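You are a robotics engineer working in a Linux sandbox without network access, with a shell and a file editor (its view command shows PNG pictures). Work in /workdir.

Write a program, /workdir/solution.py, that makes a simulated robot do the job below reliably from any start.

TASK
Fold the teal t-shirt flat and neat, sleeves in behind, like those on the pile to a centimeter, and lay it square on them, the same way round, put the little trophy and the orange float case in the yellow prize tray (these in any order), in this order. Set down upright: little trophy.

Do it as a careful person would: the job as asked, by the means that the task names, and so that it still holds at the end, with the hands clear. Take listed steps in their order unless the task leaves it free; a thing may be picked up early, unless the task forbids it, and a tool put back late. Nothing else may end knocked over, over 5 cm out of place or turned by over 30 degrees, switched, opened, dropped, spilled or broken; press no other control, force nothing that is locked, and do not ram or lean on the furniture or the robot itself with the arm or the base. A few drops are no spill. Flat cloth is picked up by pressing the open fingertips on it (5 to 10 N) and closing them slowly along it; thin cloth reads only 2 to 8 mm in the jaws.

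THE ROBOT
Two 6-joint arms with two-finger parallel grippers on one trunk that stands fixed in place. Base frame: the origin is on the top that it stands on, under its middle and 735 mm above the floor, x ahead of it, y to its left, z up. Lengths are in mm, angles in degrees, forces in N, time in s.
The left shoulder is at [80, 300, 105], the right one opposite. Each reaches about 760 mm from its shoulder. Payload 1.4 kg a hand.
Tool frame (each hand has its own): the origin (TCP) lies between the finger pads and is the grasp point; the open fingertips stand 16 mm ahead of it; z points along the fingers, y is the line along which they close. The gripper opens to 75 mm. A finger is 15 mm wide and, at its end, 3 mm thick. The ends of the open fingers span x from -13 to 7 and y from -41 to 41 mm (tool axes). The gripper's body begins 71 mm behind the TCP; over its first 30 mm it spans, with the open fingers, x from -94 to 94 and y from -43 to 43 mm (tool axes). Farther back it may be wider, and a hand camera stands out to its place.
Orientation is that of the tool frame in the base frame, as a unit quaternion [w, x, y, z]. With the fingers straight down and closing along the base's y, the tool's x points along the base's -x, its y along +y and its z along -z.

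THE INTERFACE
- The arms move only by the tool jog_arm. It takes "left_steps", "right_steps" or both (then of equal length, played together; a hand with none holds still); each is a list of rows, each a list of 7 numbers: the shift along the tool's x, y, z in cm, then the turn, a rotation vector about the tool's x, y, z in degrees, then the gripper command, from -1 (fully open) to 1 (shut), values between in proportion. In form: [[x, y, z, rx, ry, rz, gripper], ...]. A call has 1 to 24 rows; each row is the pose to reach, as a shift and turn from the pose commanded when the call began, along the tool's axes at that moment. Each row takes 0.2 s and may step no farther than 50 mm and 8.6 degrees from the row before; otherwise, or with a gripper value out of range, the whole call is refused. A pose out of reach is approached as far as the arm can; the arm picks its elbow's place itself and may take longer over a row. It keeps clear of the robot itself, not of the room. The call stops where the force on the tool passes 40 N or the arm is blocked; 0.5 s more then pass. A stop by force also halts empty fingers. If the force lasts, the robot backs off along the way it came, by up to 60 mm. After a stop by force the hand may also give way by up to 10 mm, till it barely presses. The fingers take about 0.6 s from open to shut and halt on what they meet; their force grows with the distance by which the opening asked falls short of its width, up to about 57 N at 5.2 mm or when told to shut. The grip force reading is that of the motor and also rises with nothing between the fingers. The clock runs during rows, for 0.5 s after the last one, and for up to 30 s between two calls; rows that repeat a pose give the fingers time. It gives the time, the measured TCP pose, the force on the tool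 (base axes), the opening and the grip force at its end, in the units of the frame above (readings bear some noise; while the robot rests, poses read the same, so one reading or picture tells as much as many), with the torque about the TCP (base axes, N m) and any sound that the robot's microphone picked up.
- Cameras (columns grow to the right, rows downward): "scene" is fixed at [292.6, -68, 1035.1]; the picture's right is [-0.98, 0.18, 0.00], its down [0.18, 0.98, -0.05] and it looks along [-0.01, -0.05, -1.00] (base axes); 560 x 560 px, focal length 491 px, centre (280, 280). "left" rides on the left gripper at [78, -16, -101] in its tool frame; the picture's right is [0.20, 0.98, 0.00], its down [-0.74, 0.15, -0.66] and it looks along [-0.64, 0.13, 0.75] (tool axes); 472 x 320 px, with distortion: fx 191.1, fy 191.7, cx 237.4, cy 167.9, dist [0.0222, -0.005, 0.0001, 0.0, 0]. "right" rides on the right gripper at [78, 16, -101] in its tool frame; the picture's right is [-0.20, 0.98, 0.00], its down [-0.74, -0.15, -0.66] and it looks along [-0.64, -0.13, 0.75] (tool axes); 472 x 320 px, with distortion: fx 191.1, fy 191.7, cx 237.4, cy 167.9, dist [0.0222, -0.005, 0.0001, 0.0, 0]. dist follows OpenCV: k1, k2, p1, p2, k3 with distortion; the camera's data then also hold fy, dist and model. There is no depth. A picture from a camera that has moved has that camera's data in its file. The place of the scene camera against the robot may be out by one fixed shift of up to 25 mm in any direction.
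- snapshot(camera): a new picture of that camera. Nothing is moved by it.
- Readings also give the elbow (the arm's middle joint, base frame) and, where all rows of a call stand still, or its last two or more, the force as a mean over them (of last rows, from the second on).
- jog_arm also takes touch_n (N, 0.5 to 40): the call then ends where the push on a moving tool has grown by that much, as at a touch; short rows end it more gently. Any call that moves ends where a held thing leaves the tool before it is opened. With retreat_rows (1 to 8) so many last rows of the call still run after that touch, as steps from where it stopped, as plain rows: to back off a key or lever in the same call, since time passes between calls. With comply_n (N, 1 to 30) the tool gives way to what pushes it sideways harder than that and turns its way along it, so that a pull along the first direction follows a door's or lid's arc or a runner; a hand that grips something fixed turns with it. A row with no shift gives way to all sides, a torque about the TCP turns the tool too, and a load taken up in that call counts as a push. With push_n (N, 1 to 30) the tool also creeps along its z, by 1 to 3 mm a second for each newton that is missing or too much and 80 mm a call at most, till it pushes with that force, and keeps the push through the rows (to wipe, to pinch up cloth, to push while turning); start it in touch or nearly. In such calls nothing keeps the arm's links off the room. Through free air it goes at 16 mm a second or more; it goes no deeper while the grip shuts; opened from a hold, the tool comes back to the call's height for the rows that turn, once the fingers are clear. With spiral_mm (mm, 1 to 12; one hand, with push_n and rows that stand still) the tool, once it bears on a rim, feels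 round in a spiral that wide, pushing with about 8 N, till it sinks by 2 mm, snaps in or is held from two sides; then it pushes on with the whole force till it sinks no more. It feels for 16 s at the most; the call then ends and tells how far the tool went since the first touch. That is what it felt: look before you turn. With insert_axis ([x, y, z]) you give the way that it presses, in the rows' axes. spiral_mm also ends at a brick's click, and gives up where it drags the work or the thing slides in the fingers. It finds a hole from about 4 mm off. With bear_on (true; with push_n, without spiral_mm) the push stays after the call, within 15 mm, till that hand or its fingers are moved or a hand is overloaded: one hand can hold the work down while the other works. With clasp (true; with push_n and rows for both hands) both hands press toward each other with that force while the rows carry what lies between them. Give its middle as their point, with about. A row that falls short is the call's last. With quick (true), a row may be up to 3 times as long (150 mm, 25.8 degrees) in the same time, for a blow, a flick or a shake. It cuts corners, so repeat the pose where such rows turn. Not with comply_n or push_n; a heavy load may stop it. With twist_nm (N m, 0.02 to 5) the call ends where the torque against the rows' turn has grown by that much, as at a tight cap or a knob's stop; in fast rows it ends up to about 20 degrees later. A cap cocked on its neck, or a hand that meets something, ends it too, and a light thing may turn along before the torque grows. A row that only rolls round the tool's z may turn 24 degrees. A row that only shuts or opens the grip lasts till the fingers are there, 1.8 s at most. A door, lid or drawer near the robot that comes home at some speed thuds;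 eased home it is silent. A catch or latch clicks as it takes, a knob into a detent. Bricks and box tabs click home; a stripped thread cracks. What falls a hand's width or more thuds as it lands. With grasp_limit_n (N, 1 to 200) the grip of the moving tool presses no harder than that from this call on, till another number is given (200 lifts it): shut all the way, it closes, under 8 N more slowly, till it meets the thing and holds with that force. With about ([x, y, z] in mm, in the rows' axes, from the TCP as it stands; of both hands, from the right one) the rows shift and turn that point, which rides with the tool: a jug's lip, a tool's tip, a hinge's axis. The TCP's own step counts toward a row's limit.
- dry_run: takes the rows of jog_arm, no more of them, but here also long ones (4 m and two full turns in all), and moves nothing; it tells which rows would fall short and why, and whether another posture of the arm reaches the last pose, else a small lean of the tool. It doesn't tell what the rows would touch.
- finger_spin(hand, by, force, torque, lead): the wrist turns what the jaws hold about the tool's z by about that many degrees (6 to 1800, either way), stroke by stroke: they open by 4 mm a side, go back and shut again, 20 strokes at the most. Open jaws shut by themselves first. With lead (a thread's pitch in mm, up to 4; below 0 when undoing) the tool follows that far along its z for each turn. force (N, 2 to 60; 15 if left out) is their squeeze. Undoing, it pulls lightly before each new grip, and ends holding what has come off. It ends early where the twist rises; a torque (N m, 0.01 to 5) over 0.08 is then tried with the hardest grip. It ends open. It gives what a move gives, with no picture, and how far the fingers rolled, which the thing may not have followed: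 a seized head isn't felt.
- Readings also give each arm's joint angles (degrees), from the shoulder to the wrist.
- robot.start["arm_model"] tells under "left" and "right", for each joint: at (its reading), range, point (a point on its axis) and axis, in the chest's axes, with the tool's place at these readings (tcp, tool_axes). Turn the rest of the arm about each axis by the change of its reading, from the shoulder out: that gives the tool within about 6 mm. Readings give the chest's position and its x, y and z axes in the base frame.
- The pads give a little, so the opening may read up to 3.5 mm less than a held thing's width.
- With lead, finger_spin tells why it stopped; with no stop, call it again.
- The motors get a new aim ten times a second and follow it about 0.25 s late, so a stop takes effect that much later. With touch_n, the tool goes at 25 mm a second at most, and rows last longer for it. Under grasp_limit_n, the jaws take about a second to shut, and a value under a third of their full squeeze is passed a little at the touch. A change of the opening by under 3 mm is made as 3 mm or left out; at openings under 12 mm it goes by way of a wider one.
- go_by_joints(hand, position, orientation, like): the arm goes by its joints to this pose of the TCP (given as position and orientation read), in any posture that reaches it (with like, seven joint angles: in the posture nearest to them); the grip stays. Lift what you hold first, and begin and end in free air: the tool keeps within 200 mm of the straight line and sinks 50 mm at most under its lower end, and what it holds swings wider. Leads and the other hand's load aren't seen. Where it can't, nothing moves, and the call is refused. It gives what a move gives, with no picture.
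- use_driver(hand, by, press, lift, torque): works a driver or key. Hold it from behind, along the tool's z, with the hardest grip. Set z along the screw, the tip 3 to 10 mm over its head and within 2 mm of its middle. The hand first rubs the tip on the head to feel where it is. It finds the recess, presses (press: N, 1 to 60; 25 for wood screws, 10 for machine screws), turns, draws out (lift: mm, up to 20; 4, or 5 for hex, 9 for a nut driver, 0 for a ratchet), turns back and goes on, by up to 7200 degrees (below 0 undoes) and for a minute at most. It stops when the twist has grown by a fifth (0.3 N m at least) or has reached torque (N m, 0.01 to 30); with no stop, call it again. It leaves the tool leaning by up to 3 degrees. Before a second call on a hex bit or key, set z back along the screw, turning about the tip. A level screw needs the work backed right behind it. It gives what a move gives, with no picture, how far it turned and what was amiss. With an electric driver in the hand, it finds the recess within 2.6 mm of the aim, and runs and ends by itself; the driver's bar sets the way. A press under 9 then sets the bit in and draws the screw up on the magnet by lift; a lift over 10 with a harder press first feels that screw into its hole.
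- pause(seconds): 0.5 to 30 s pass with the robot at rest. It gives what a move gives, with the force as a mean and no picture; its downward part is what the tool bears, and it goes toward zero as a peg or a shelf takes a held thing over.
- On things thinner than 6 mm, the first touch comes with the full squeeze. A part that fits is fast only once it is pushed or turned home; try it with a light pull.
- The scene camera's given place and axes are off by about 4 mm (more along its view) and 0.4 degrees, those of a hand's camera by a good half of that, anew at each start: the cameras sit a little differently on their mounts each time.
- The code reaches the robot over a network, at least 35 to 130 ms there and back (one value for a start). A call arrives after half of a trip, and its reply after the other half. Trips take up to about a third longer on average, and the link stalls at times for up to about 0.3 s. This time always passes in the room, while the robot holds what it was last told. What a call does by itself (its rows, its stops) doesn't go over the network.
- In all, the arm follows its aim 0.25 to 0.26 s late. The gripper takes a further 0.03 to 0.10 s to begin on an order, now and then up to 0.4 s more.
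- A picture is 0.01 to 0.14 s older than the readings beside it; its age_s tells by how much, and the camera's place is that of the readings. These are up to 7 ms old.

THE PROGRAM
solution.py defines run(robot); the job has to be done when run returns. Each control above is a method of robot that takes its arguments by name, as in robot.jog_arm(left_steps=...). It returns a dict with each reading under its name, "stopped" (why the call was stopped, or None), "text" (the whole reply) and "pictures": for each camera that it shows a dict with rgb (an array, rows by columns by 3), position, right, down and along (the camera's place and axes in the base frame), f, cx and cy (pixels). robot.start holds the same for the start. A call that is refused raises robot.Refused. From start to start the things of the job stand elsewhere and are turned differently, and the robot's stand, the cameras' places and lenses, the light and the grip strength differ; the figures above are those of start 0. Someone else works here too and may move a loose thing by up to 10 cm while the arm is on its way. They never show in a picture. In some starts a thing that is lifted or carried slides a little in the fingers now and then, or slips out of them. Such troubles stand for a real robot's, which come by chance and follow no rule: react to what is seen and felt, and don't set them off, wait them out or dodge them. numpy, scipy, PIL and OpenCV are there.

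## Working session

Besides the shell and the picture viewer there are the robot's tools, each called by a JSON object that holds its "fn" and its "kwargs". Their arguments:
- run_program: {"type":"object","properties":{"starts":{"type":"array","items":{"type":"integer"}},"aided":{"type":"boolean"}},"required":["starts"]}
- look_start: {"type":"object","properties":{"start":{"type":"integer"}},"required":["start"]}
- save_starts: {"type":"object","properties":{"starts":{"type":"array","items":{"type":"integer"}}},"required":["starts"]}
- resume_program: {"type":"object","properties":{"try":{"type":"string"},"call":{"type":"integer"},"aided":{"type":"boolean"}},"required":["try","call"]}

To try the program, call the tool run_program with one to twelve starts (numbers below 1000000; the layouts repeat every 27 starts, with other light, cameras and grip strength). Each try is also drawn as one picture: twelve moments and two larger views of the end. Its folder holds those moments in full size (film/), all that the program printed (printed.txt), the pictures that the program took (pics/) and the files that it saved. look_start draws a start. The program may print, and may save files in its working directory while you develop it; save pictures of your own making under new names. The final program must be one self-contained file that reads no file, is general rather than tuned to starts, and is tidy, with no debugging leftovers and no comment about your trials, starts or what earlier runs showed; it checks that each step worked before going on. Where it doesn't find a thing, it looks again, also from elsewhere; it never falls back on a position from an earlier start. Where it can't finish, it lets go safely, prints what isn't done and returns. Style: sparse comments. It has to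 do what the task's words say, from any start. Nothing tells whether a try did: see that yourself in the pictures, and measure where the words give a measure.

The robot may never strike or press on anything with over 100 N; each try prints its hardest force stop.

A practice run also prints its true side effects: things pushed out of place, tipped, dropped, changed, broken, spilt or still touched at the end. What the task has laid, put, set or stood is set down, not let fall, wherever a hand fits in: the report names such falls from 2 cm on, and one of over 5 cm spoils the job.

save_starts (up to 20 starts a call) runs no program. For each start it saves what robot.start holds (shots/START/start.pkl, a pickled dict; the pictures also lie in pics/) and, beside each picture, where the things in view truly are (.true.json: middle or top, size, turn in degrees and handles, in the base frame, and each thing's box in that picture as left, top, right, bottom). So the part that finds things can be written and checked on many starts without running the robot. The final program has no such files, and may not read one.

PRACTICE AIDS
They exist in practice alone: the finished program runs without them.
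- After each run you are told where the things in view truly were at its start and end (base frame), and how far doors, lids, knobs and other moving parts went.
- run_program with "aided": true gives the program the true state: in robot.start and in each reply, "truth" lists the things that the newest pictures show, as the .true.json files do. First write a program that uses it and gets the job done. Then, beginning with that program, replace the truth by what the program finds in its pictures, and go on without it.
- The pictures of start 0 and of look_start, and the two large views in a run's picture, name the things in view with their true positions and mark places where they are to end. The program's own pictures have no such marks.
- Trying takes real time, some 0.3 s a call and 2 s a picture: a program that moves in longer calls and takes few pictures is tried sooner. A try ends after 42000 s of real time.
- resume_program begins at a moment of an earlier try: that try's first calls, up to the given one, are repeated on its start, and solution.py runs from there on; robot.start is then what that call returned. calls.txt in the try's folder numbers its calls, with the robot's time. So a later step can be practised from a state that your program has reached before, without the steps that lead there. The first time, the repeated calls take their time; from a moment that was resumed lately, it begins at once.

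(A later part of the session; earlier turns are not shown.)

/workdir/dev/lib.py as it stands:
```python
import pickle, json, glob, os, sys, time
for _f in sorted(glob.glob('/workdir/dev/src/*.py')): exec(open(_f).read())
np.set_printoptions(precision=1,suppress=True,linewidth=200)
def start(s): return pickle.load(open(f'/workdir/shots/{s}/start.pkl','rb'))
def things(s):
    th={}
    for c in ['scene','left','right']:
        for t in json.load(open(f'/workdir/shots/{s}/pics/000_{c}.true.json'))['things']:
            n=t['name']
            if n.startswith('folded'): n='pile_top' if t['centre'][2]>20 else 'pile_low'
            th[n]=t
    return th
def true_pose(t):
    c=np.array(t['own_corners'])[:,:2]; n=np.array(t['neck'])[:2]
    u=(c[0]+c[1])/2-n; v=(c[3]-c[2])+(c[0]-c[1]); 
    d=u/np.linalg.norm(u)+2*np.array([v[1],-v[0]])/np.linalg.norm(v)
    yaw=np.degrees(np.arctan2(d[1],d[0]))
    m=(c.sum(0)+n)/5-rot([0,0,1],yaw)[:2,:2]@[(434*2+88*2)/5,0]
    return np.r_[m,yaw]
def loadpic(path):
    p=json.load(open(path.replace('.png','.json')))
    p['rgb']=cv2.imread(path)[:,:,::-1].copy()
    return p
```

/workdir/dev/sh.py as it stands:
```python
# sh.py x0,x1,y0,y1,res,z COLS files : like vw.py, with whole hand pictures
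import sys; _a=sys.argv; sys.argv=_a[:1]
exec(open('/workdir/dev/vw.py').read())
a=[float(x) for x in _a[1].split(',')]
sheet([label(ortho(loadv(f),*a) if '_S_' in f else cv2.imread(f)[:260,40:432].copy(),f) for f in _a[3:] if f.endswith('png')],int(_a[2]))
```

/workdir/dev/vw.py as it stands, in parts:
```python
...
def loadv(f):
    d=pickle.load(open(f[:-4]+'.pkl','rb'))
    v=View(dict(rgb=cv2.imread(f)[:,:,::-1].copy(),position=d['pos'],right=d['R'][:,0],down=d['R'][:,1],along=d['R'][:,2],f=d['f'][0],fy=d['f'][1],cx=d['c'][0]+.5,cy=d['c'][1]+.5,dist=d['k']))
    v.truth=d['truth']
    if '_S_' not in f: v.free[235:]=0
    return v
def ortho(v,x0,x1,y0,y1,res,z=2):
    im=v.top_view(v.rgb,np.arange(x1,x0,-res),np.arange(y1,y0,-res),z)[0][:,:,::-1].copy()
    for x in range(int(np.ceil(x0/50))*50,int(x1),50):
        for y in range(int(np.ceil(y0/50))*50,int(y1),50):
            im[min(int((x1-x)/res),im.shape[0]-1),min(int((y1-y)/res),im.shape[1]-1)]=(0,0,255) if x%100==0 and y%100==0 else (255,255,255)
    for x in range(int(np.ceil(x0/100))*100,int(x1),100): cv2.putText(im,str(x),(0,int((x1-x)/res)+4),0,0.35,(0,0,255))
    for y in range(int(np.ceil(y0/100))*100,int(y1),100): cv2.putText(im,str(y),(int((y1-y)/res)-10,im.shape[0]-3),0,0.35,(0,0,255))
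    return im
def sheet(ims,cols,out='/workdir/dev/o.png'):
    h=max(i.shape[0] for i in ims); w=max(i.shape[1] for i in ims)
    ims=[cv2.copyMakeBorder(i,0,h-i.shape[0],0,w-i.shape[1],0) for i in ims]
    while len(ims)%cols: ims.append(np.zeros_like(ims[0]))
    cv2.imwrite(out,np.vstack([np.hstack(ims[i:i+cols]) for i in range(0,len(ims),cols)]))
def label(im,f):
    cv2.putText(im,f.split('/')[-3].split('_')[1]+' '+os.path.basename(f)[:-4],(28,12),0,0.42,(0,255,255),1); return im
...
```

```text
Traceback (most recent call last):
  File "solution.py", line 1105, in run
    fill_tray(bot)
    ~~~~~~~~~^^^^^
  File "solution.py", line 1087, in fill_tray
    put_in_tray(bot, name, found[name], found[TRAY], found[TROPHY])
    ~~~~~~~~~~~^^^^^^^^^^^^^^^^^^^^^^^^^^^^^^^^^^^^^^^^^^^^^^^^^^^^
  File "solution.py", line 1074, in put_in_tray
    bot.move({arm: [arm.aim.shifted(-24 * Z)]})
    ~~~~~~~~^^^^^^^^^^^^^^^^^^^^^^^^^^^^^^^^^^^
  File "solution.py", line 544, in move
    self.check(plans)
    ~~~~~~~~~~^^^^^^^
  File "solution.py", line 1128, in check
    _check(self, arms)
    ~~~~~~^^^^^^^^^^^^
  File "solution.py", line 550, in check
    raise Trouble('a move was cut short: ' + (self.read['stopped'] or 'out of reach'))
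<run_path>.Trouble: a move was cut short: stopped in row 2 (right hand): the held thing left the tool; the commanded pose is now the measured one

start 16: the program ran to its end; ended at 168 s after 168 calls; force stops 0; side effects: none; picture: runs/022_start16/film.png
truly, at the start (base frame, mm): teal t-shirt middle [356.0, -60.0, 2.0], its own corners (two of the hem, then the upper outer ends) [[587.0, 107.0, 2.0], [587.0, -226.0, 2.0], [241.0, -312.0, 3.0], [241.0, 192.0, 3.0]], the middle of its top edge [153.0, -60.0, 2.0], 100% lying open; little trophy middle [422.0, -282.0, 26.0], turned 106.0 degrees; derby tray top [270.0, -409.0, 4.0], turned 95.0 degrees; orange float case middle [503.0, -276.0, 11.0], turned 30.0 degrees; folded teal t-shirt middle [287.0, 323.0, 31.0], turned 89.0 degrees; folded teal t-shirt middle [289.0, 322.0, 10.0], turned 86.0 degrees; yellow prize tray middle [270.0, -409.0, 14.0], turned 95.0 degrees; spoon case middle [392.0, 507.0, 8.0], turned 82.0 degrees; sinker tin middle [302.0, 505.0, 8.0], turned 90.0 degrees; jig case middle [482.0, 510.0, 8.0], turned 96.0 degrees; flat box left side middle [399.0, 591.0, 2.0], turned to 0.0 degrees (shut 90.0, open 0.0); flat box left front ear middle [495.0, 591.0, 2.0], turned to -0.0 degrees (shut 90.0, open 0.0); flat box middle [399.0, 705.0, 2.0], turned 90.0 degrees; flat box front wall middle [493.0, 705.0, 2.0], turned to -0.0 degrees (shut 90.0, open 0.0); flat box wall top middle [519.0, 705.0, 2.0], turned to -0.0 degrees (shut 90.0, open 0.0); flat box inner wall middle [544.0, 705.0, 2.0], turned to 0.0 degrees (shut 90.0, open 0.0)
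truly, at the end (base frame, mm): teal t-shirt middle [457.0, 131.0, 13.0], its own corners (two of the hem, then the upper outer ends) [[537.0, 189.0, 13.0], [555.0, 122.0, 7.0], [449.0, 183.0, 23.0], [503.0, 116.0, 10.0]], the middle of its top edge [561.0, 185.0, 3.0], 30% lying open; little trophy middle [303.0, -412.0, 26.0], turned 94.0 degrees; derby tray top [242.0, -470.0, 4.0], turned 70.0 degrees; orange float case middle [503.0, -276.0, 11.0], turned 30.0 degrees; yellow prize tray middle [242.0, -470.0, 14.0], turned 70.0 degrees; folded teal t-shirt middle [287.0, 323.0, 31.0], turned 89.0 degrees; folded teal t-shirt middle [289.0, 322.0, 10.0], turned 86.0 degrees
truly, parts that move: flat box left side turns from 90 (shut) to 0 (open) degrees: 0 at the start, 0 to 0 on the way, 0 at the end; flat box left front ear turns from 90 (shut) to 0 (open) degrees: -0 at the start, -0 to -0 on the way, -0 at the end; flat box front wall turns from 90 (shut) to 0 (open) degrees: -0 at the start, -0 to -0 on the way, -0 at the end; flat box wall top turns from 90 (shut) to 0 (open) degrees: -0 at the start, -0 to -0 on the way, -0 at the end; flat box inner wall turns from 90 (shut) to 0 (open) degrees: 0 at the start, 0 to 0 on the way, 0 at the end; flat box left lid wing turns from 90 (shut) to 0 (open) degrees: 0 at the start, 0 to 0 on the way, 0 at the end; flat box left back ear turns from 90 (shut) to 0 (open) degrees: 0 at the start, 0 to 0 on the way, 0 at the end; flat box lid flap turns from 90 (shut) to 0 (open) degrees: 0 at the start, 0 to 0 on the way, 0 at the end
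shirt a folded t-shirt was not found

start 20: the program ran to its end; ended at 164 s after 160 calls; force stops 0; side effects: none; picture: runs/022_start20/film.png
truly, at the start (base frame, mm): teal t-shirt middle [369.0, 33.0, 2.0], its own corners (two of the hem, then the upper outer ends) [[597.0, 205.0, 2.0], [604.0, -128.0, 2.0], [260.0, -222.0, 3.0], [248.0, 283.0, 3.0]], the middle of its top edge [166.0, 28.0, 2.0], 100% lying open; little trophy middle [464.0, -251.0, 26.0], turned 54.0 degrees; derby tray top [350.0, -281.0, 4.0], turned 88.0 degrees; orange float case middle [537.0, -281.0, 11.0], turned -127.0 degrees; yellow prize tray middle [350.0, -281.0, 14.0], turned 88.0 degrees; folded teal t-shirt middle [514.0, 445.0, 31.0], turned 88.0 degrees; folded teal t-shirt middle [515.0, 444.0, 10.0], turned 85.0 degrees; spoon case middle [442.0, 607.0, 8.0], turned 82.0 degrees; jig case middle [532.0, 610.0, 8.0], turned 96.0 degrees; flat box left side middle [449.0, 691.0, 2.0], turned to 0.0 degrees (shut 90.0, open 0.0); flat box left front ear middle [545.0, 691.0, 2.0], turned to -0.0 degrees (shut 90.0, open 0.0)
truly, at the end (base frame, mm): teal t-shirt middle [295.0, -41.0, 8.0], its own corners (two of the hem, then the upper outer ends) [[531.0, -20.0, 19.0], [507.0, -80.0, 9.0], [196.0, 12.0, 15.0], [189.0, -75.0, 14.0]], the middle of its top edge [99.0, -12.0, 2.0], 51% lying open; little trophy middle [385.0, -280.0, 26.0], turned 87.0 degrees; derby tray top [301.0, -290.0, 4.0], turned 86.0 degrees; orange float case middle [274.0, -285.0, 15.0], turned 176.0 degrees; yellow prize tray middle [301.0, -290.0, 14.0], turned 86.0 degrees; folded teal t-shirt middle [514.0, 445.0, 31.0], turned 88.0 degrees; folded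 teal t-shirt middle [515.0, 444.0, 10.0], turned 85.0 degrees
truly, parts that move: flat box left side turns from 90 (shut) to 0 (open) degrees: 0 at the start, 0 to 0 on the way, 0 at the end; flat box left front ear turns from 90 (shut) to 0 (open) degrees: -0 at the start, -0 to -0 on the way, -0 at the end; flat box left lid wing turns from 90 (shut) to 0 (open) degrees: 0 at the start, 0 to 0 on the way, 0 at the end; flat box left back ear turns from 90 (shut) to 0 (open) degrees: 0 at the start, 0 to 0 on the way, 0 at the end; flat box lid turns from 90 (shut) to 0 (open) degrees: -0 at the start, -0 to -0 on the way, -0 at the end; flat box back wall turns from 90 (shut) to 0 (open) degrees: -0 at the start, -0 to -0 on the way, -0 at the end; flat box lid flap turns from 90 (shut) to 0 (open) degrees: 0 at the start, 0 to 0 on the way, 0 at the end; flat box front wall turns from 90 (shut) to 0 (open) degrees: -0 at the start, -0 to -0 on the way, -0 at the end
shirt a move was cut short: out of reach

start 22: the program ran to its end; ended at 248 s after 225 calls; force stops 0; side effects: none; picture: runs/022_start22/film.png
truly, at the start (base frame, mm): teal t-shirt middle [356.0, -60.0, 2.0], its own corners (two of the hem, then the upper outer ends) [[587.0, 107.0, 2.0], [587.0, -226.0, 2.0], [241.0, -312.0, 3.0], [241.0, 192.0, 3.0]], the middle of its top edge [153.0, -60.0, 2.0], 100% lying open; little trophy middle [410.0, -284.0, 26.0], turned -33.0 degrees; derby tray top [340.0, -401.0, 4.0], turned 94.0 degrees; orange float case middle [563.0, -421.0, 11.0], turned -57.0 degrees; folded teal t-shirt middle [429.0, 322.0, 31.0], turned 96.0 degrees; folded teal t-shirt middle [429.0, 315.0, 10.0], turned 93.0 degrees; spoon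 case middle [392.0, 507.0, 8.0], turned 82.0 degrees; jig case middle [482.0, 510.0, 8.0], turned 96.0 degrees; sinker tin middle [302.0, 505.0, 8.0], turned 90.0 degrees; yellow prize tray middle [340.0, -401.0, 14.0], turned 94.0 degrees; flat box left side middle [399.0, 591.0, 2.0], turned to 0.0 degrees (shut 90.0, open 0.0); flat box left front ear middle [495.0, 591.0, 2.0], turned to -0.0 degrees (shut 90.0, open 0.0); flat box middle [399.0, 705.0, 2.0], turned 90.0 degrees; flat box front wall middle [493.0, 705.0, 2.0], turned to -0.0 degrees (shut 90.0, open 0.0); flat box wall top middle [519.0, 705.0, 2.0], turned to -0.0 degrees (shut 90.0, open 0.0); flat box inner wall middle [544.0, 705.0, 2.0], turned to 0.0 degrees (shut 90.0, open 0.0)
truly, at the end (base frame, mm): teal t-shirt middle [442.0, 304.0, 52.0], its own corners (two of the hem, then the upper outer ends) [[352.0, 286.0, 52.0], [343.0, 323.0, 45.0], [439.0, 256.0, 54.0], [419.0, 333.0, 60.0]], the middle of its top edge [340.0, 285.0, 46.0], 25% lying open; little trophy middle [374.0, -394.0, 26.0], turned 4.0 degrees; derby tray top [315.0, -460.0, 4.0], turned 69.0 degrees; orange float case middle [296.0, -450.0, 15.0], turned -21.0 degrees; yellow prize tray middle [315.0, -460.0, 14.0], turned 69.0 degrees; folded teal t-shirt middle [427.0, 339.0, 31.0], turned 98.0 degrees; folded teal t-shirt middle [428.0, 317.0, 10.0], turned 93.0 degrees
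truly, parts that move: flat box left side turns from 90 (shut) to 0 (open) degrees: 0 at the start, 0 to 0 on the way, 0 at the end; flat box left front ear turns from 90 (shut) to 0 (open) degrees: -0 at the start, -0 to -0 on the way, -0 at the end; flat box front wall turns from 90 (shut) to 0 (open) degrees: -0 at the start, -0 to -0 on the way, -0 at the end; flat box wall top turns from 90 (shut) to 0 (open) degrees: -0 at the start, -0 to -0 on the way, -0 at the end; flat box inner wall turns from 90 (shut) to 0 (open) degrees: 0 at the start, 0 to 0 on the way, 0 at the end; flat box left lid wing turns from 90 (shut) to 0 (open) degrees: 0 at the start, 0 to 0 on the way, 0 at the end; flat box lid turns from 90 (shut) to 0 (open) degrees: -0 at the start, -0 to -0 on the way, -0 at the end; flat box lid flap turns from 90 (shut) to 0 (open) degrees: 0 at the start, 0 to 0 on the way, 0 at the end

start 25: the program crashed; ended at 120 s after 117 calls; force stops 0; side effects: none; picture: runs/022_start25/film.png
truly, at the start (base frame, mm): teal t-shirt middle [306.0, -60.0, 2.0], its own corners (two of the hem, then the upper outer ends) [[537.0, 107.0, 2.0], [537.0, -226.0, 2.0], [191.0, -312.0, 3.0], [191.0, 192.0, 3.0]], the middle of its top edge [103.0, -60.0, 2.0], 100% lying open; little trophy middle [387.0, -324.0, 26.0], turned 96.0 degrees; derby tray top [233.0, -408.0, 4.0], turned 84.0 degrees; orange float case middle [515.0, -294.0, 11.0], turned 125.0 degrees; folded teal t-shirt middle [286.0, 328.0, 31.0], turned 99.0 degrees; folded teal t-shirt middle [286.0, 320.0, 10.0], turned 96.0 degrees; yellow prize tray middle [233.0, -408.0, 14.0], turned 84.0 degrees; jig case middle [432.0, 510.0, 8.0], turned 96.0 degrees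; spoon case middle [342.0, 507.0, 8.0], turned 82.0 degrees; flat box left front ear middle [445.0, 591.0, 2.0], turned to -0.0 degrees (shut 90.0, open 0.0); flat box left side middle [349.0, 591.0, 2.0], turned to 0.0 degrees (shut 90.0, open 0.0); flat box front wall middle [443.0, 705.0, 2.0], turned to -0.0 degrees (shut 90.0, open 0.0); flat box middle [349.0, 705.0, 2.0], turned 90.0 degrees; flat box wall top middle [469.0, 705.0, 2.0], turned to -0.0 degrees (shut 90.0, open 0.0); flat box inner wall middle [494.0, 705.0, 2.0], turned to 0.0 degrees (shut 90.0, open 0.0)
truly, at the end (base frame, mm): teal t-shirt middle [300.0, 50.0, 7.0], its own corners (two of the hem, then the upper outer ends) [[507.0, 78.0, 10.0], [520.0, 52.0, 11.0], [190.0, 89.0, 22.0], [200.0, 1.0, 13.0]], the middle of its top edge [102.0, 29.0, 2.0], 53% lying open; little trophy middle [387.0, -324.0, 26.0], turned 96.0 degrees; derby tray top [233.0, -408.0, 4.0], turned 84.0 degrees; orange float case middle [515.0, -294.0, 11.0], turned 125.0 degrees; folded teal t-shirt middle [286.0, 328.0, 31.0], turned 99.0 degrees; folded teal t-shirt middle [286.0, 320.0, 10.0], turned 96.0 degrees; yellow prize tray middle [233.0, -408.0, 14.0], turned 84.0 degrees
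truly, parts that move: flat box left front ear turns from 90 (shut) to 0 (open) degrees: -0 at the start, -0 to -0 on the way, -0 at the end; flat box left side turns from 90 (shut) to 0 (open) degrees: 0 at the start, 0 to 0 on the way, 0 at the end; flat box front wall turns from 90 (shut) to 0 (open) degrees: -0 at the start, -0 to -0 on the way, -0 at the end; flat box wall top turns from 90 (shut) to 0 (open) degrees: -0 at the start, -0 to -0 on the way, -0 at the end; flat box inner wall turns from 90 (shut) to 0 (open) degrees: 0 at the start, 0 to 0 on the way, 0 at the end; flat box left lid wing turns from 90 (shut) to 0 (open) degrees: 0 at the start, 0 to 0 on the way, 0 at the end; flat box left back ear turns from 90 (shut) to 0 (open) degrees: 0 at the start, 0 to 0 on the way, 0 at the end; flat box lid turns from 90 (shut) to 0 (open) degrees: -0 at the start, -0 to -0 on the way, -0 at the end
shirt a move was cut short: out of reach
Traceback (most recent call last):
  File "solution.py", line 1100, in run
    stack(bot, fold(bot, pose, things), pile, things)
               ~~~~^^^^^^^^^^^^^^^^^^^
  File "solution.py", line 923, in fold
    return fold_in_half(bot, shirt)
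  File "solution.py", line 887, in fold_in_half
    touched = pinch(bot, pinches, z=2, least=1.2)
  File "solution.py", line 752, in pinch
    shut_along(bot, {arm: p.shift for arm, p in left.items()}, 6 + attempt)
    ~~~~~~~~~~^^^^^^^^^^^^^^^^^^^^^^^^^^^^^^^^^^^^^^^^^^^^^^^^^^^^^^^^^^^^^
  File "solution.py", line 740, in shut_along
    bot.move({arm: [arm.aim.shifted(with_z(shift, 0) * i / k, gap=arm.aim.gap * (1 - i / k), press=press) for i in [*range(k + 1), k]]
    ~~~~~~~~^^^^^^^^^^^^^^^^^^^^^^^^^^^^^^^^^^^^^^^^^^^^^^^^^^^^^^^^^^^^^^^^^^^^^^^^^^^^^^^^^^^^^^^^^^^^^^^^^^^^^^^^^^^^^^^^^^^^^^^^^^
  File "solution.py", line 544, in move
    self.check(plans)
    ~~~~~~~~~~^^^^^^^
  File "solution.py", line 1128, in check
    _check(self, arms)
    ~~~~~~^^^^^^^^^^^^
  File "solution.py", line 550, in check
    raise Trouble('a move was cut short: ' + (self.read['stopped'] or 'out of reach'))
<run_path>.Trouble: a move was cut short: out of reach

During handling of the above exception, another exception occurred:

Traceback (most recent call last):
  File "solution.py", line 1103, in run
    bot.move({arm: [arm.aim.shifted(z * Z, gap=30, press=0) for z in (0, 2, 60)] for arm in bot.arms})
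    ~~~~~~~~^^^^^^^^^^^^^^^^^^^^^^^^^^^^^^^^^^^^^^^^^^^^^^^^^^^^^^^^^^^^^^^^^^^^^^^^^^^^^^^^^^^^^^^^^^
  File "solution.py", line 544, in move
    self.check(plans)
    ~~~~~~~~~~^^^^^^^
  File "solution.py", line 1128, in check
    _check(self, arms)
    ~~~~~~^^^^^^^^^^^^
  File "solution.py", line 550, in check
    raise Trouble('a move was cut short: ' + (self.read['stopped'] or 'out of reach'))
<run_path>.Trouble: a move was cut short: out of reach

start 26: the program crashed; ended at 170 s after 175 calls; force stops 0; side effects: derby floats is still touched; picture: runs/022_start26/film.png
truly, at the start (base frame, mm): teal t-shirt middle [335.0, -17.0, 2.0], its own corners (two of the hem, then the upper outer ends) [[567.0, 149.0, 2.0], [566.0, -184.0, 2.0], [220.0, -269.0, 3.0], [221.0, 236.0, 3.0]], the middle of its top edge [132.0, -17.0, 2.0], 100% lying open; little trophy middle [398.0, -285.0, 26.0], turned 104.0 degrees; derby tray top [224.0, -353.0, 4.0], turned 90.0 degrees; orange float case middle [523.0, -210.0, 11.0], turned 91.0 degrees; folded teal t-shirt middle [430.0, 357.0, 31.0], turned 107.0 degrees; folded teal t-shirt middle [431.0, 349.0, 10.0], turned 104.0 degrees; yellow prize tray middle [224.0, -353.0, 14.0], turned 90.0 degrees; spoon case middle [392.0, 557.0, 8.0], turned 82.0 degrees; jig case middle [482.0, 560.0, 8.0], turned 96.0 degrees; flat box left side middle [399.0, 641.0, 2.0], turned to 0.0 degrees (shut 90.0, open 0.0); flat box left front ear middle [495.0, 641.0, 2.0], turned to -0.0 degrees (shut 90.0, open 0.0)
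truly, at the end (base frame, mm): teal t-shirt middle [306.0, -64.0, 10.0], its own corners (two of the hem, then the upper outer ends) [[529.0, -134.0, 10.0], [502.0, -147.0, 19.0], [224.0, -1.0, 14.0], [200.0, -87.0, 19.0]], the middle of its top edge [127.0, 7.0, 2.0], 42% lying open; little trophy middle [255.0, -351.0, 26.0], turned 91.0 degrees; derby tray top [173.0, -367.0, 4.0], turned 91.0 degrees; orange float case middle [208.0, -278.0, 52.0], turned 45.0 degrees; yellow prize tray middle [173.0, -367.0, 14.0], turned 91.0 degrees; sinker tin middle [302.0, 555.0, 8.0], turned 90.0 degrees; flat box left lid wing middle [213.0, 651.0, 2.0], turned to 0.0 degrees (shut 90.0, open 0.0); folded teal t-shirt middle [430.0, 357.0, 31.0], turned 107.0 degrees; flat box left side middle [399.0, 641.0, 2.0], turned to 0.0 degrees (shut 90.0, open 0.0); flat box lid middle [215.0, 755.0, 2.0], turned to -0.0 degrees (shut 90.0, open 0.0); folded teal t-shirt middle [431.0, 349.0, 10.0], turned 104.0 degrees; flat box back wall middle [304.0, 755.0, 2.0], turned to -0.0 degrees (shut 90.0, open 0.0); flat box middle [399.0, 755.0, 2.0], turned 90.0 degrees
truly, parts that move: flat box left side turns from 90 (shut) to 0 (open) degrees: 0 at the start, 0 to 0 on the way, 0 at the end; flat box left front ear turns from 90 (shut) to 0 (open) degrees: -0 at the start, -0 to -0 on the way, -0 at the end; flat box lid flap turns from 90 (shut) to 0 (open) degrees: 0 at the start, 0 to 0 on the way, 0 at the end; flat box left lid wing turns from 90 (shut) to 0 (open) degrees: 0 at the start, 0 to 0 on the way, 0 at the end; flat box left back ear turns from 90 (shut) to 0 (open) degrees: 0 at the start, 0 to 0 on the way, 0 at the end; flat box lid turns from 90 (shut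) to 0 (open) degrees: -0 at the start, -0 to -0 on the way, -0 at the end; flat box back wall turns from 90 (shut) to 0 (open) degrees: -0 at the start, -0 to -0 on the way, -0 at the end; flat box right lid wing turns from 90 (shut) to 0 (open) degrees: 0 at the start, 0 to 0 on the way, 0 at the end
shirt the cloth could not be pinched up
Traceback (most recent call last):
  File "solution.py", line 1105, in run
    fill_tray(bot)
    ~~~~~~~~~^^^^^
  File "solution.py", line 1087, in fill_tray
    put_in_tray(bot, name, found[name], found[TRAY], found[TROPHY])
    ~~~~~~~~~~~^^^^^^^^^^^^^^^^^^^^^^^^^^^^^^^^^^^^^^^^^^^^^^^^^^^^
  File "solution.py", line 1071, in put_in_tray
    bot.move({arm: [Aim(with_z(xy, held.tip[2] + CARRY_Z), rot(Z, angle * (k + 1) / len(places)) @ held.R, 0, 0) for k, xy in enumerate(places)]}, step=30)
    ~~~~~~~~^^^^^^^^^^^^^^^^^^^^^^^^^^^^^^^^^^^^^^^^^^^^^^^^^^^^^^^^^^^^^^^^^^^^^^^^^^^^^^^^^^^^^^^^^^^^^^^^^^^^^^^^^^^^^^^^^^^^^^^^^^^^^^^^^^^^^^^^^^^^^^^
  File "solution.py", line 544, in move
    self.check(plans)
    ~~~~~~~~~~^^^^^^^
  File "solution.py", line 1128, in check
    _check(self, arms)
    ~~~~~~^^^^^^^^^^^^
  File "solution.py", line 550, in check
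    raise Trouble('a move was cut short: ' + (self.read['stopped'] or 'out of reach'))
<run_path>.Trouble: a move was cut short: out of reach
```

```bash
cd /workdir
for s in 0 2 6 7 9 12 15 16 20 22 25 26; do echo "== $s"; grep -h -B1 "reach\|stopped" runs/022_start$s/log.txt | grep -v '^--' | cut -c1-250 | sed 's/dr=.*gap/gap/' | head -2; done;  python3 dev/sh.py 40,570,-200,200,2,6 6 $(for s in 0 2 6 7 9 12 16 20 22 25 26; do ls runs/022_start$s/v/*S_flap.png | tail -1; done)
```

```text
== 0
== 2
[849]  t=114.9 r aim=[113.  -38.5   2. ] d=[-0.1 -0.4  2.4] gap=37.5 gf=0.1 
[886]  t=116.8 l aim=[116.8 113.5   3.7] d=[-5.3  1.2  2.2] gap=1.2 gf=40.4 stopped in row 7 (left hand): the arm was blocked (arm near the other arm); the commanded pose is now the measured one
== 6
[831]  t=118.7 r aim=[116.5 -46.3   2. ] d=[ 0.5 -0.3  2.7] gap=38.0 gf=0.1 
[862]  t=120.1 l aim=[115.4  98.1   2.8] d=[-7.9  4.5  1.5] gap=7.5 gf=0.6 stopped in row 5 (left hand): the arm was blocked (arm near the other arm); the commanded pose is now the measured one
== 7
[997]  t=127.1 l aim=[139.5  95.4  31.1] d=[ -7.2   4.8 -25.4] gap=37.8 gf=0.1 
[997] ['left hand out of reach, approached as far as the arm can: row 1 (row 1: the arm would meet the other arm; short by 14.0 mm and 2.0 degrees)']
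== 9
[866]  t=119.4 r aim=[113.2 -90.7   5.3] d=[-4.3 -2.9  0.2] gap=2.4 gf=48.2 
[866] ['right hand out of reach, approached as far as the arm can: row 6 (row 6: the arm would meet the other arm; short by 4.0 mm and 0.0 degrees)']
== 12
[934]  t=122.3 r aim=[134.7 -52.4   2. ] d=[0.3 0.7 4.3] gap=37.6 gf=0.2 
[959]  t=123.9 l aim=[134.3  93.2   5.1] d=[-5.   1.   2.3] gap=2.7 gf=37.0 stopped in row 6 (left hand): the arm was blocked (arm near the other arm); the commanded pose is now the measured one
== 15
[99]  t=46.7 r aim=[ 161.3 -246.6   65. ] d=[  5.5 -62.1  38.3] gap=74.9 gf=0.1 
[99] ["right hand out of reach, approached as far as the arm can: row 12 (row 12: the arm would meet the robot's body; short by 17.0 mm and 5.0 degrees)"]
== 16
== 20
[884]  t=124.1 r aim=[ 106.1 -111.    30. ] d=[ -9.2  -9.2 -23.1] gap=38.0 gf=0.0 
[884] ['left hand out of reach, approached as far as the arm can: row 1 (row 1: the arm would meet the other arm; short by 18.0 mm and 3.0 degrees)']
== 22
== 25
[852]  t=118.2 r aim=[136.  -32.5   3.7] d=[-4.4 -1.4 -0. ] gap=2.9 gf=55.6 
[852] ['right hand out of reach, approached as far as the arm can: row 6 (row 6: the arm would meet the other arm; short by 3.0 mm and 0.0 degrees)']
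== 26
[1135]  t=169.6 r aim=[ 149.  -367.4   44.1] d=[59.8 88.5  0.9] gap=33.8 gf=9.3 
[1135] ["right hand out of reach, approached as far as the arm can: row 12 (row 12: the arm would meet the robot's body; short by 14.0 mm and 6.0 degrees)"]
```

View /workdir/dev/o.png

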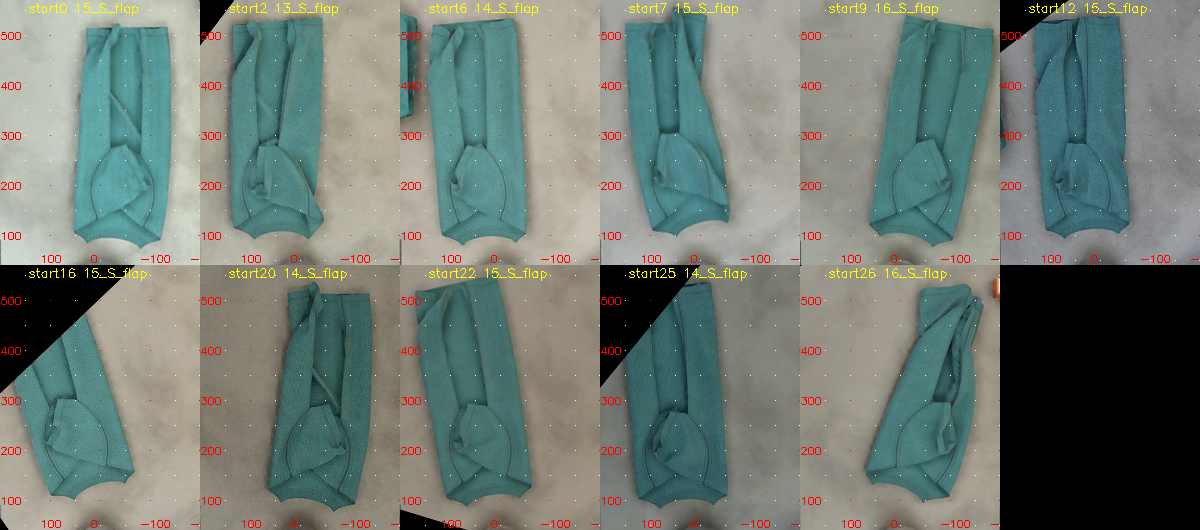

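```bash
cd /workdir; for s in 0 6 9 22 2 12 16 ; do echo "== $s"; grep -h "\] track\|\] held\|\] fold\|\] grips\|goal" runs/022_start$s/log.txt | head -22 | sed 's/^\[[0-9]*\] //; s/np.float64//g; s/dict_values//; s/\(\.[0-9]\)[0-9]*/\1/g; s/  */ /g; s/\.[0-9]*//g' | tr '\n' ';' | sed 's/goal/\ngoal/g; s/track/T/g'; echo; done
```

```text
== 0

goal [75 55 0] 5;T [74 52 -1] 0;grips [102 238] [437 145 ] tilt 38;T [80 45 -1] 0;T [82 44 -1] 0;held [ nan nan nan 96 96 96 96 97 97 97 96 92] [(-36), (35)] ([(-38), (32)]);T [84 43 -0] 0;held [ nan nan nan 90 90 91 91 91 91 90 88 86] [(-46), (25)] ([(-47), (22)]);T [83 42 -0] 1;fold -1 [-89 -91 -92 -92 -92 -92 -93 -93 -93 -94 -94 -91 ];
goal [ 75 -55 0] 5;T [ 80 -50 0 ] 0;grips [101 239] [434 145] tilt 38;T [ 86 -42 -0] 0;T [ 89 -36 -2] 0;held [ nan nan nan nan 95 96 97 98 100 99 95 92] [(-37), (46)] ([(-39), (32)]);T [ 92 -38 -3] 0;held [ nan nan nan nan 90 89 89 89 89 86 85 87] [(-43), (26)] ([(-46), (25)]);T [ 80 -47 0] 0;fold 1 [ 89 100 100 96 93 90 88 87 85 81 74 74];
== 6

goal [ 75 -55 0] 5;T [ 75 -54 -0] 1;grips [102 239] [435 143] tilt 38;T [ 78 -45 -0] 0;T [ 80 -41 -1] 0;held [88 nan nan nan nan 90 90 90 nan 85 nan nan] [(-40), (34)] ([(-39), (34)]);T [ 77 -46 -0] 0;fold 1 [92 94 94 93 93 93 94 94 92 88 82 77];
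goal [75 50 0] 7;T [80 54 -1] 0;grips [102 238] [434 144] tilt 38;T [90 38 0] 0;T [90 29 3] 0;held [ nan nan nan 85 87 90 92 95 98 100 101 101] [(-41), (49)] ([(-38), (33)]);T [94 26 4] 0;held [ nan nan nan nan 84 85 87 88 89 90 90 89] [(-38), (23)] ([(-38), (13)]);T [94 23 5] 0;fold -1 [-77 -81 -83 -85 -86 -88 -89 -90 -91 -93 -94 -92];
== 9

goal [75 55 0] 5;T [75 53 -1] 0;grips [102 239] [435 145] tilt 38;T [87 43 -1] 0;T [91 39 -0] 0;held [88 90 nan nan nan nan 94 94 95 95 94 91] [(-39), (38)] ([(-39), (32)]);T [93 37 0] 0;held [88 89 nan nan nan nan 90 91 91 90 89 86] [(-40), (30)] ([(-39), (26)]);T [94 36 0] 1;fold -1 [-88 -91 -92 -92 -91 -92 -92 -92 -94 -95 -94 -90 ];
goal [ 75 -55 0] 5;T [ 77 -54 0] 0;grips [102 238] [433 143] tilt 38;T [ 84 -41 -1] 0;T [ 89 -33 -3] 0;held [ 83 85 nan nan nan nan 96 98 99 99 98 101] [(-39), (45)] ([(-38), (34)]);T [ 95 -26 -7] 0;held [ nan nan nan nan nan nan 93 96 96 96 95 96] [(-39), (35)] ([(-38), (18)]);T [102 -19 -11] 0;held [83 nan nan nan nan nan 91 93 94 93 91 91] [(-40), (28)] ([(-38), (9)]);T [ 98 -18 -11] 0;fold 1 [84 86 87 88 89 91 93 95 95 94 94 93];
== 22

goal [ 75 -55 0] 5;T [ 73 -52 0] 1;grips [102 239] [436 144] tilt 38;T [ 80 -42 -0] 0;T [ 83 -38 -1] 0;held [88 nan nan nan nan nan 91 91 90 88 84 nan] [(-40), (39)] ([(-39), (33)]);T [ 77 -44 0] 0;fold 1 [92 94 94 93 91 91 91 90 88 86 79 74];
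goal [75 55 0] 5;T [79 55 -0] 0;grips [102 238] [434 144] tilt 38;T [92 41 1] 0;T [98 32 3] 0;held [ nan 86 nan nan nan nan 99 101 102 103 102 99] [(-41), (44)] ([(-38), (33)]);T [104 24 7] 0;held [ nan nan nan nan nan nan 93 95 95 95 95 95] [(-40), (30)] ([(-38), (12)]);T [110 17 11 ] 0;held [ nan nan nan nan nan nan 90 91 91 91 90 89] [(-39), (21)] ([(-38), (3)]);T [105 12 11] 0;fold -1 [-80 -84 -87 -89 -91 -93 -96 -96 -97 -97 -97 -95];grips [29 71] [ 29 -61];
== 2

goal [ 75 -55 0] 6;T [ 77 -58 2] 0;grips [101 238] [423 147 ] tilt 38;T [ 83 -32 -0] 0;T [ 84 -32 -0 ] 0;held [ nan 85 84 84 nan nan nan nan nan nan nan nan] [(-37), (29)] ([(-38), (30)]);T [ 78 -46 1] 0;fold 1 [ 78 100 98 95 93 91 90 87 84 76 78 78];
goal [75 55 0] 5;T [77 54 0] 0;grips [102 239] [423 147] tilt 38;T [87 49 0] 0;T [102 40 -3] 0;held [nan nan nan nan nan nan nan nan nan nan nan nan] [(-52), (-7)] ([(-39), (30)]);T [93 34 3] 0;fold -1 [ -74 -76 nan -76 -81 -86 -90 -92 -95 -100 -101 -103];
== 12

goal [ 75 -55 0] 5;T [ 74 -55 -0] 0;grips [102 238] [423 147] tilt 38;T [ 76 -47 -0] 0;T [ 81 -36 -2] 0;held [ nan nan nan nan nan nan nan 83 nan nan nan nan] [(-45), (31)] ([(-38), (30)]);T [ 77 -46 -0] 0;fold 1 [90 91 90 89 88 86 86 86 79 78 77 76];
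goal [75 55 0] 5;T [80 57 -1] 0;grips [101 237] [421 145] tilt 38;T [100 37 -0] 0;T [97 22 4] 0;held [ nan nan nan 85 87 92 97 102 105 109 110 113] [(-41), (55)] ([(-37), (32)]);T [99 22 4] 0;held [ nan nan nan nan nan nan 84 88 90 90 91 92] [(-35), (9)] ([(-37), (8)]);T [112 20 5] 0;fold -1 [-81 -83 -84 -77 -85 -89 -91 -92 -94 -95 -95 -95];
== 16

goal [ 75 -55 0] 5;T [ 76 -52 -1] 0;grips [103 238] [422 147] tilt 38;T [ 83 -32 -3] 0;T [ 89 -37 -4] 0;held [ nan nan nan 89 88 88 84 nan 83 86 nan nan] [(-32), (42)] ([(-38), (30)]);T [ 81 -41 -2] 0;fold 1 [86 96 95 92 88 85 82 nan 73 75 nan nan];
goal [75 55 0] 5;T [80 58 -3] 0;grips [102 237] [423 148] tilt 38;T [97 46 -4] 0;T [107 34 2 ] 0;held [ nan nan 86 91 95 99 102 105 108 110 111 114] [(-39), (69)] ([(-37), (29)]);T [119 21 10] 0;held [ nan nan 84 87 90 93 95 97 98 100 nan nan] [(-40), (55)] ([(-37), (5)]);T [143 9 21] 0;held [ nan nan 84 87 90 92 93 95 nan nan nan nan] [(-39), (48)] ([(-37), (-12)]);T [131 5 21] 0;fold -1 [ -80 -85 -87 -90 -92 -95 -97 -99 -100 nan nan nan];grips [29 76] [ 28 -60];
```

```bash
cd /workdir; ls runs/022_start22/v | grep png | tr '\n' ' '; python3 dev/sh.py 40,570,-290,290,2,6 5 runs/022_start22/v/0[6-9]*.png runs/022_start22/v/1[0-5]*.png
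```

```text
01_S_survey.png 02_l_first.png 03_l_pile.png 04_l_pile.png 05_l_pile.png 06_S_held.png 07_l_held.png 08_r_held.png 09_S_flap.png 10_S_held.png 11_r_held.png 12_l_held.png 13_S_held.png 14_S_held.png 15_S_flap.png 16_S_halfheld.png 17_S_packet.png 18_S_packet.png 19_S_packet.png 20_S_packet.png 21_S_packet.png 22_S_packet.png 23_S_packet.png 24_S_laid.png 25_l_laid.png 26_S_onpile.png 27_l_pile.png 28_l_pile.png 29_l_pile.png 30_S_survey.png 31_r_close_trophy.png 32_r_low.png 33_r_lifted.png 34_r_close_tray.png 35_r_close_trophy.png 36_S_survey.png 37_r_close_case.png 38_r_low.png 39_r_lifted.png 40_r_close_tray.png 41_r_close_case.png 42_S_survey.png 
```

View /workdir/dev/o.png

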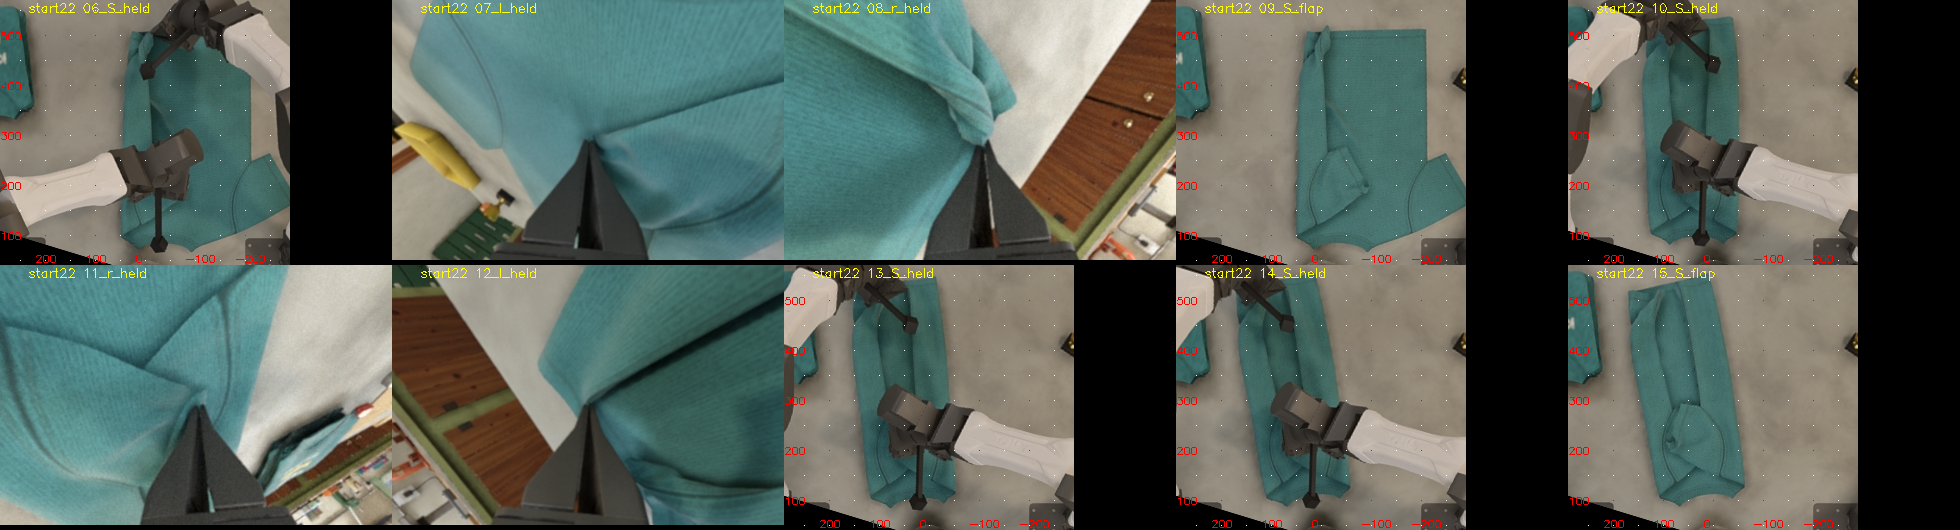

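```bash
cd /workdir; cat > /tmp/t.py <<'E'
import sys; _a=sys.argv; sys.argv=_a[:1]
exec(open('/workdir/dev/vw.py').read())
run=_a[1]; ims=[]
for s in _a[2:]:
    fs=sorted(glob.glob(f'/workdir/runs/{run}_start{s}/v/*.png'))
    held=[f for f in fs if '_held' in f and '_S_' not in f][1::2]
    flaps=[f for f in fs if 'S_flap' in f]
    for h,f in zip(held,flaps):
        ims.append(label(cv2.imread(h)[0:200,115:355].copy(),h))
        v=loadv(f); t=[t for t in v.truth if t['name']=='teal t-shirt'][0]; c=np.array(t['own_corners'])[0 if '_r_' in h else 1]
        ims.append(ortho(v,c[0]-170,c[0]+30,c[1]-90,c[1]+90,1,6))
sheet(ims,6)
E
python3 /tmp/t.py 022 0 6 9 25 2 12; grep -h "gaps" runs/022_start{0,6,9,25,2,12}/log.txt | cut -d' ' -f3- | tr '\n' ' '
```

```text
[1.2, 1.6] [2.5, 1.6] [1.9, 0.0] [0.0] [0.0] [0.0] [2.5, 1.6] [2.3, 2.1] [1.9, 1.7] [2.4, 1.9] [2.2, 1.7] [1.8, 2.0] [2.0, 1.5] [2.0, 2.8] [1.9, 1.9] [0.0, 1.9] [2.1] 
```

View /workdir/dev/o.png

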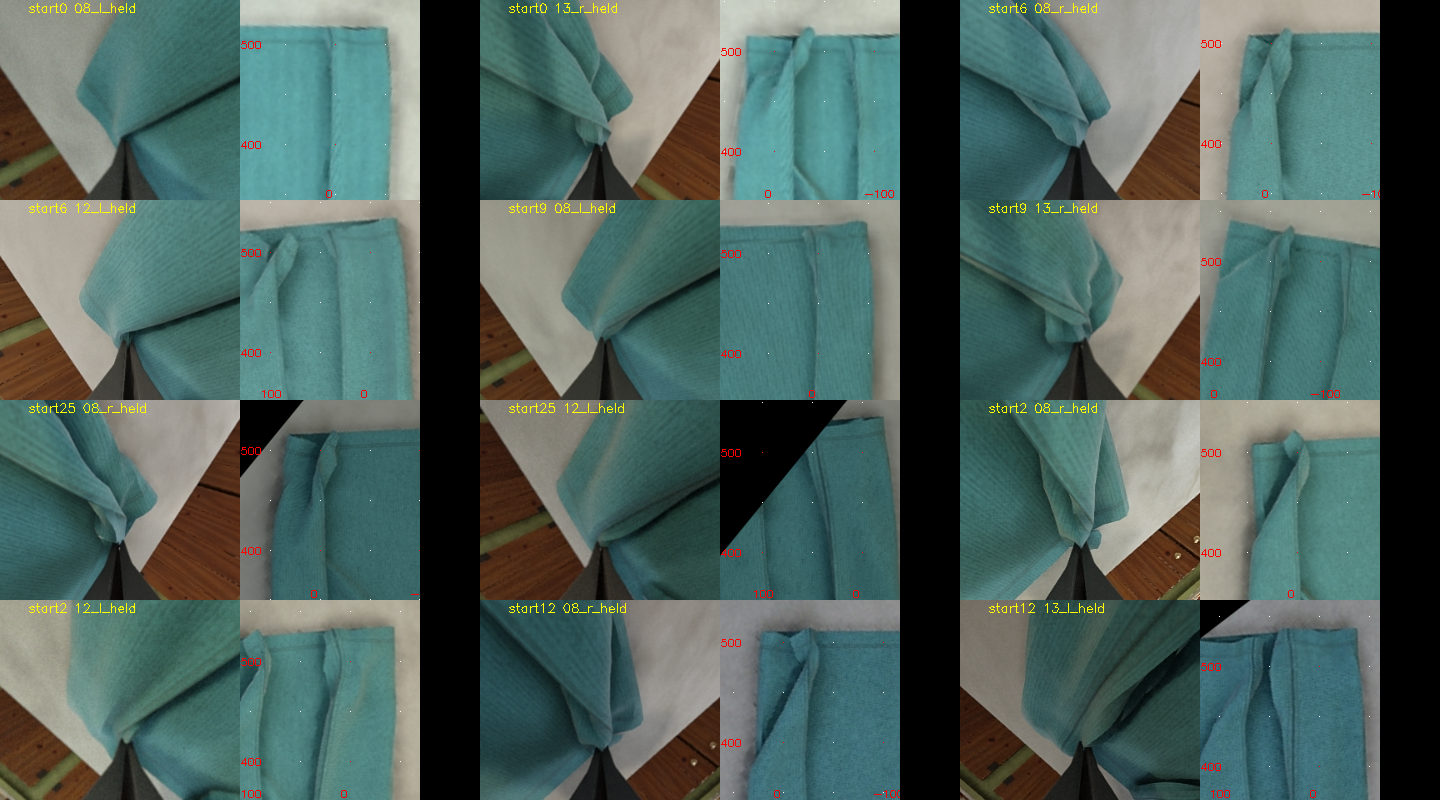

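```bash
cd /workdir; cat > /tmp/t2.py <<'E'
import sys; _a=sys.argv; sys.argv=_a[:1]
exec(open('/workdir/dev/vw.py').read())
ims=[]
for d in sorted(glob.glob('/workdir/runs/010_*')):
    fs=sorted(glob.glob(d+'/v/*.png'))
    for i,f in enumerate(fs):
        if f.endswith('over.png') and 'half' not in f:
            h=f.split('/')[-1].split('_')[1]
            shut=[g for g in fs[:i] if f'_{h}_' in g.split('/')[-1] and 'shut' in g][-1]
            ims.append(label(cv2.resize(cv2.imread(shut)[85:185,185:305],(240,200),interpolation=cv2.INTER_CUBIC),shut))
            v=loadv(fs[i+1]); t=[t for t in v.truth if t['name']=='teal t-shirt'][0]; c=np.array(t['own_corners'])[0 if h=='r' else 1]
            ims.append(cv2.copyMakeBorder(ortho(v,c[0]-170,c[0]+30,c[1]-90,c[1]+90,1,6),0,0,0,0,0))
ims=[np.hstack(ims[i:i+2]) for i in range(0,len(ims),2)]
sheet(ims,3)
E
python3 /tmp/t2.py
```

```text
(no output)
```

View /workdir/dev/o.png

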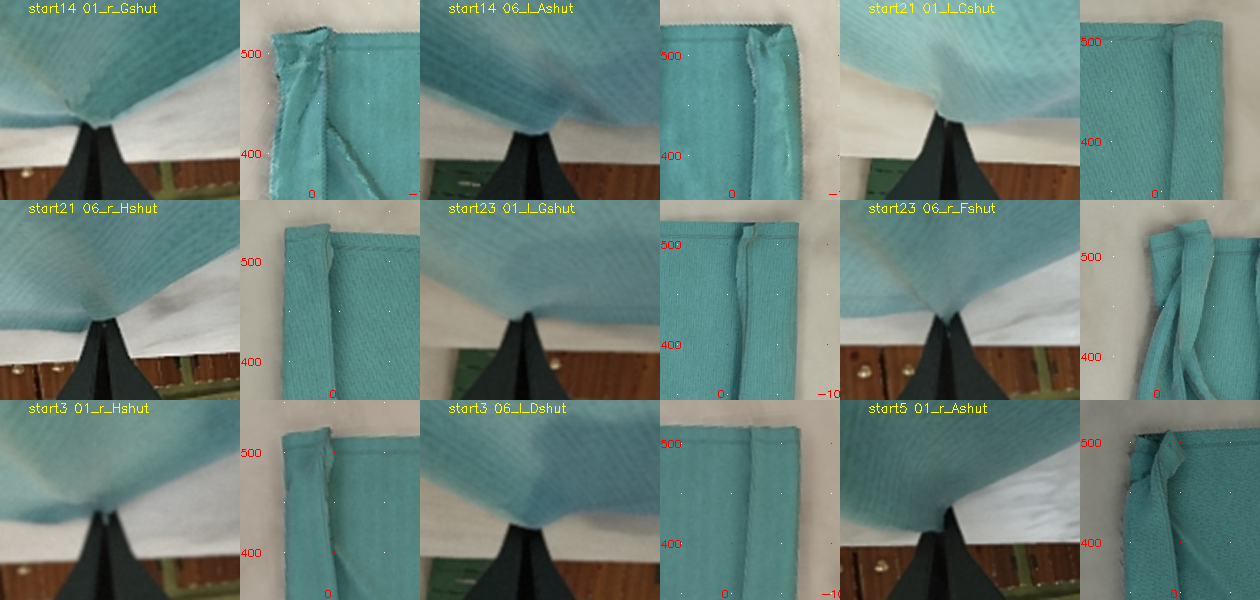

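```bash
cd /workdir
sed -n 28,48p runs/022_start22/calls.txt | cut -c1-90; grep -n "snapshot" runs/022_start22/calls.txt | sed -n 22,30p | cut -c1-80; grep -h "gaps\|variant" runs/010_start{3,21,14}/log.txt | cut -c1-40 | tr '\n' ' '
```

```text
28 21.2 s snapshot
29 22.2 s go_by_joints
30 22.3 s snapshot
31 23.6 s go_by_joints
32 23.7 s snapshot
33 25.1 s go_by_joints
34 25.2 s snapshot
35 26.3 s go_by_joints
36 26.4 s snapshot
37 27.3 s go_by_joints
38 27.4 s snapshot
39 28.5 s go_by_joints
40 28.6 s snapshot
41 29.6 s go_by_joints
42 29.7 s snapshot
43 30.6 s go_by_joints
44 30.7 s snapshot
45 32.3 s go_by_joints
46 33.3 s snapshot
47 34.5 s go_by_joints
48 34.6 s snapshot
46:46 33.3 s snapshot
48:48 34.6 s snapshot
50:50 36.0 s snapshot
52:52 37.3 s snapshot
54:54 38.6 s snapshot
65:65 54.9 s snapshot
73:73 66.0 s snapshot
75:75 68.5 s snapshot
76:76 68.7 s snapshot
[118] variant H [ 79.9 -56.7  -0.3] [168] gaps [1.8, 1.8] [622] variant D [85.6 59.6 -2.5] [746] gaps [1.8, 1.2] [122] variant C [80.7 56.3 -1.1] [169] gaps [1.8, 1.4] [573] variant H [ 85.7 -52.7   0.6] [737] gaps [1.8, 1.8] [127] variant G [ 81.8 -57.1   1.5] [180] gaps [2.0, 2.0] [641] variant A [91.2 58.  -2. ] [784] gaps [2.0, 1.7] 
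```

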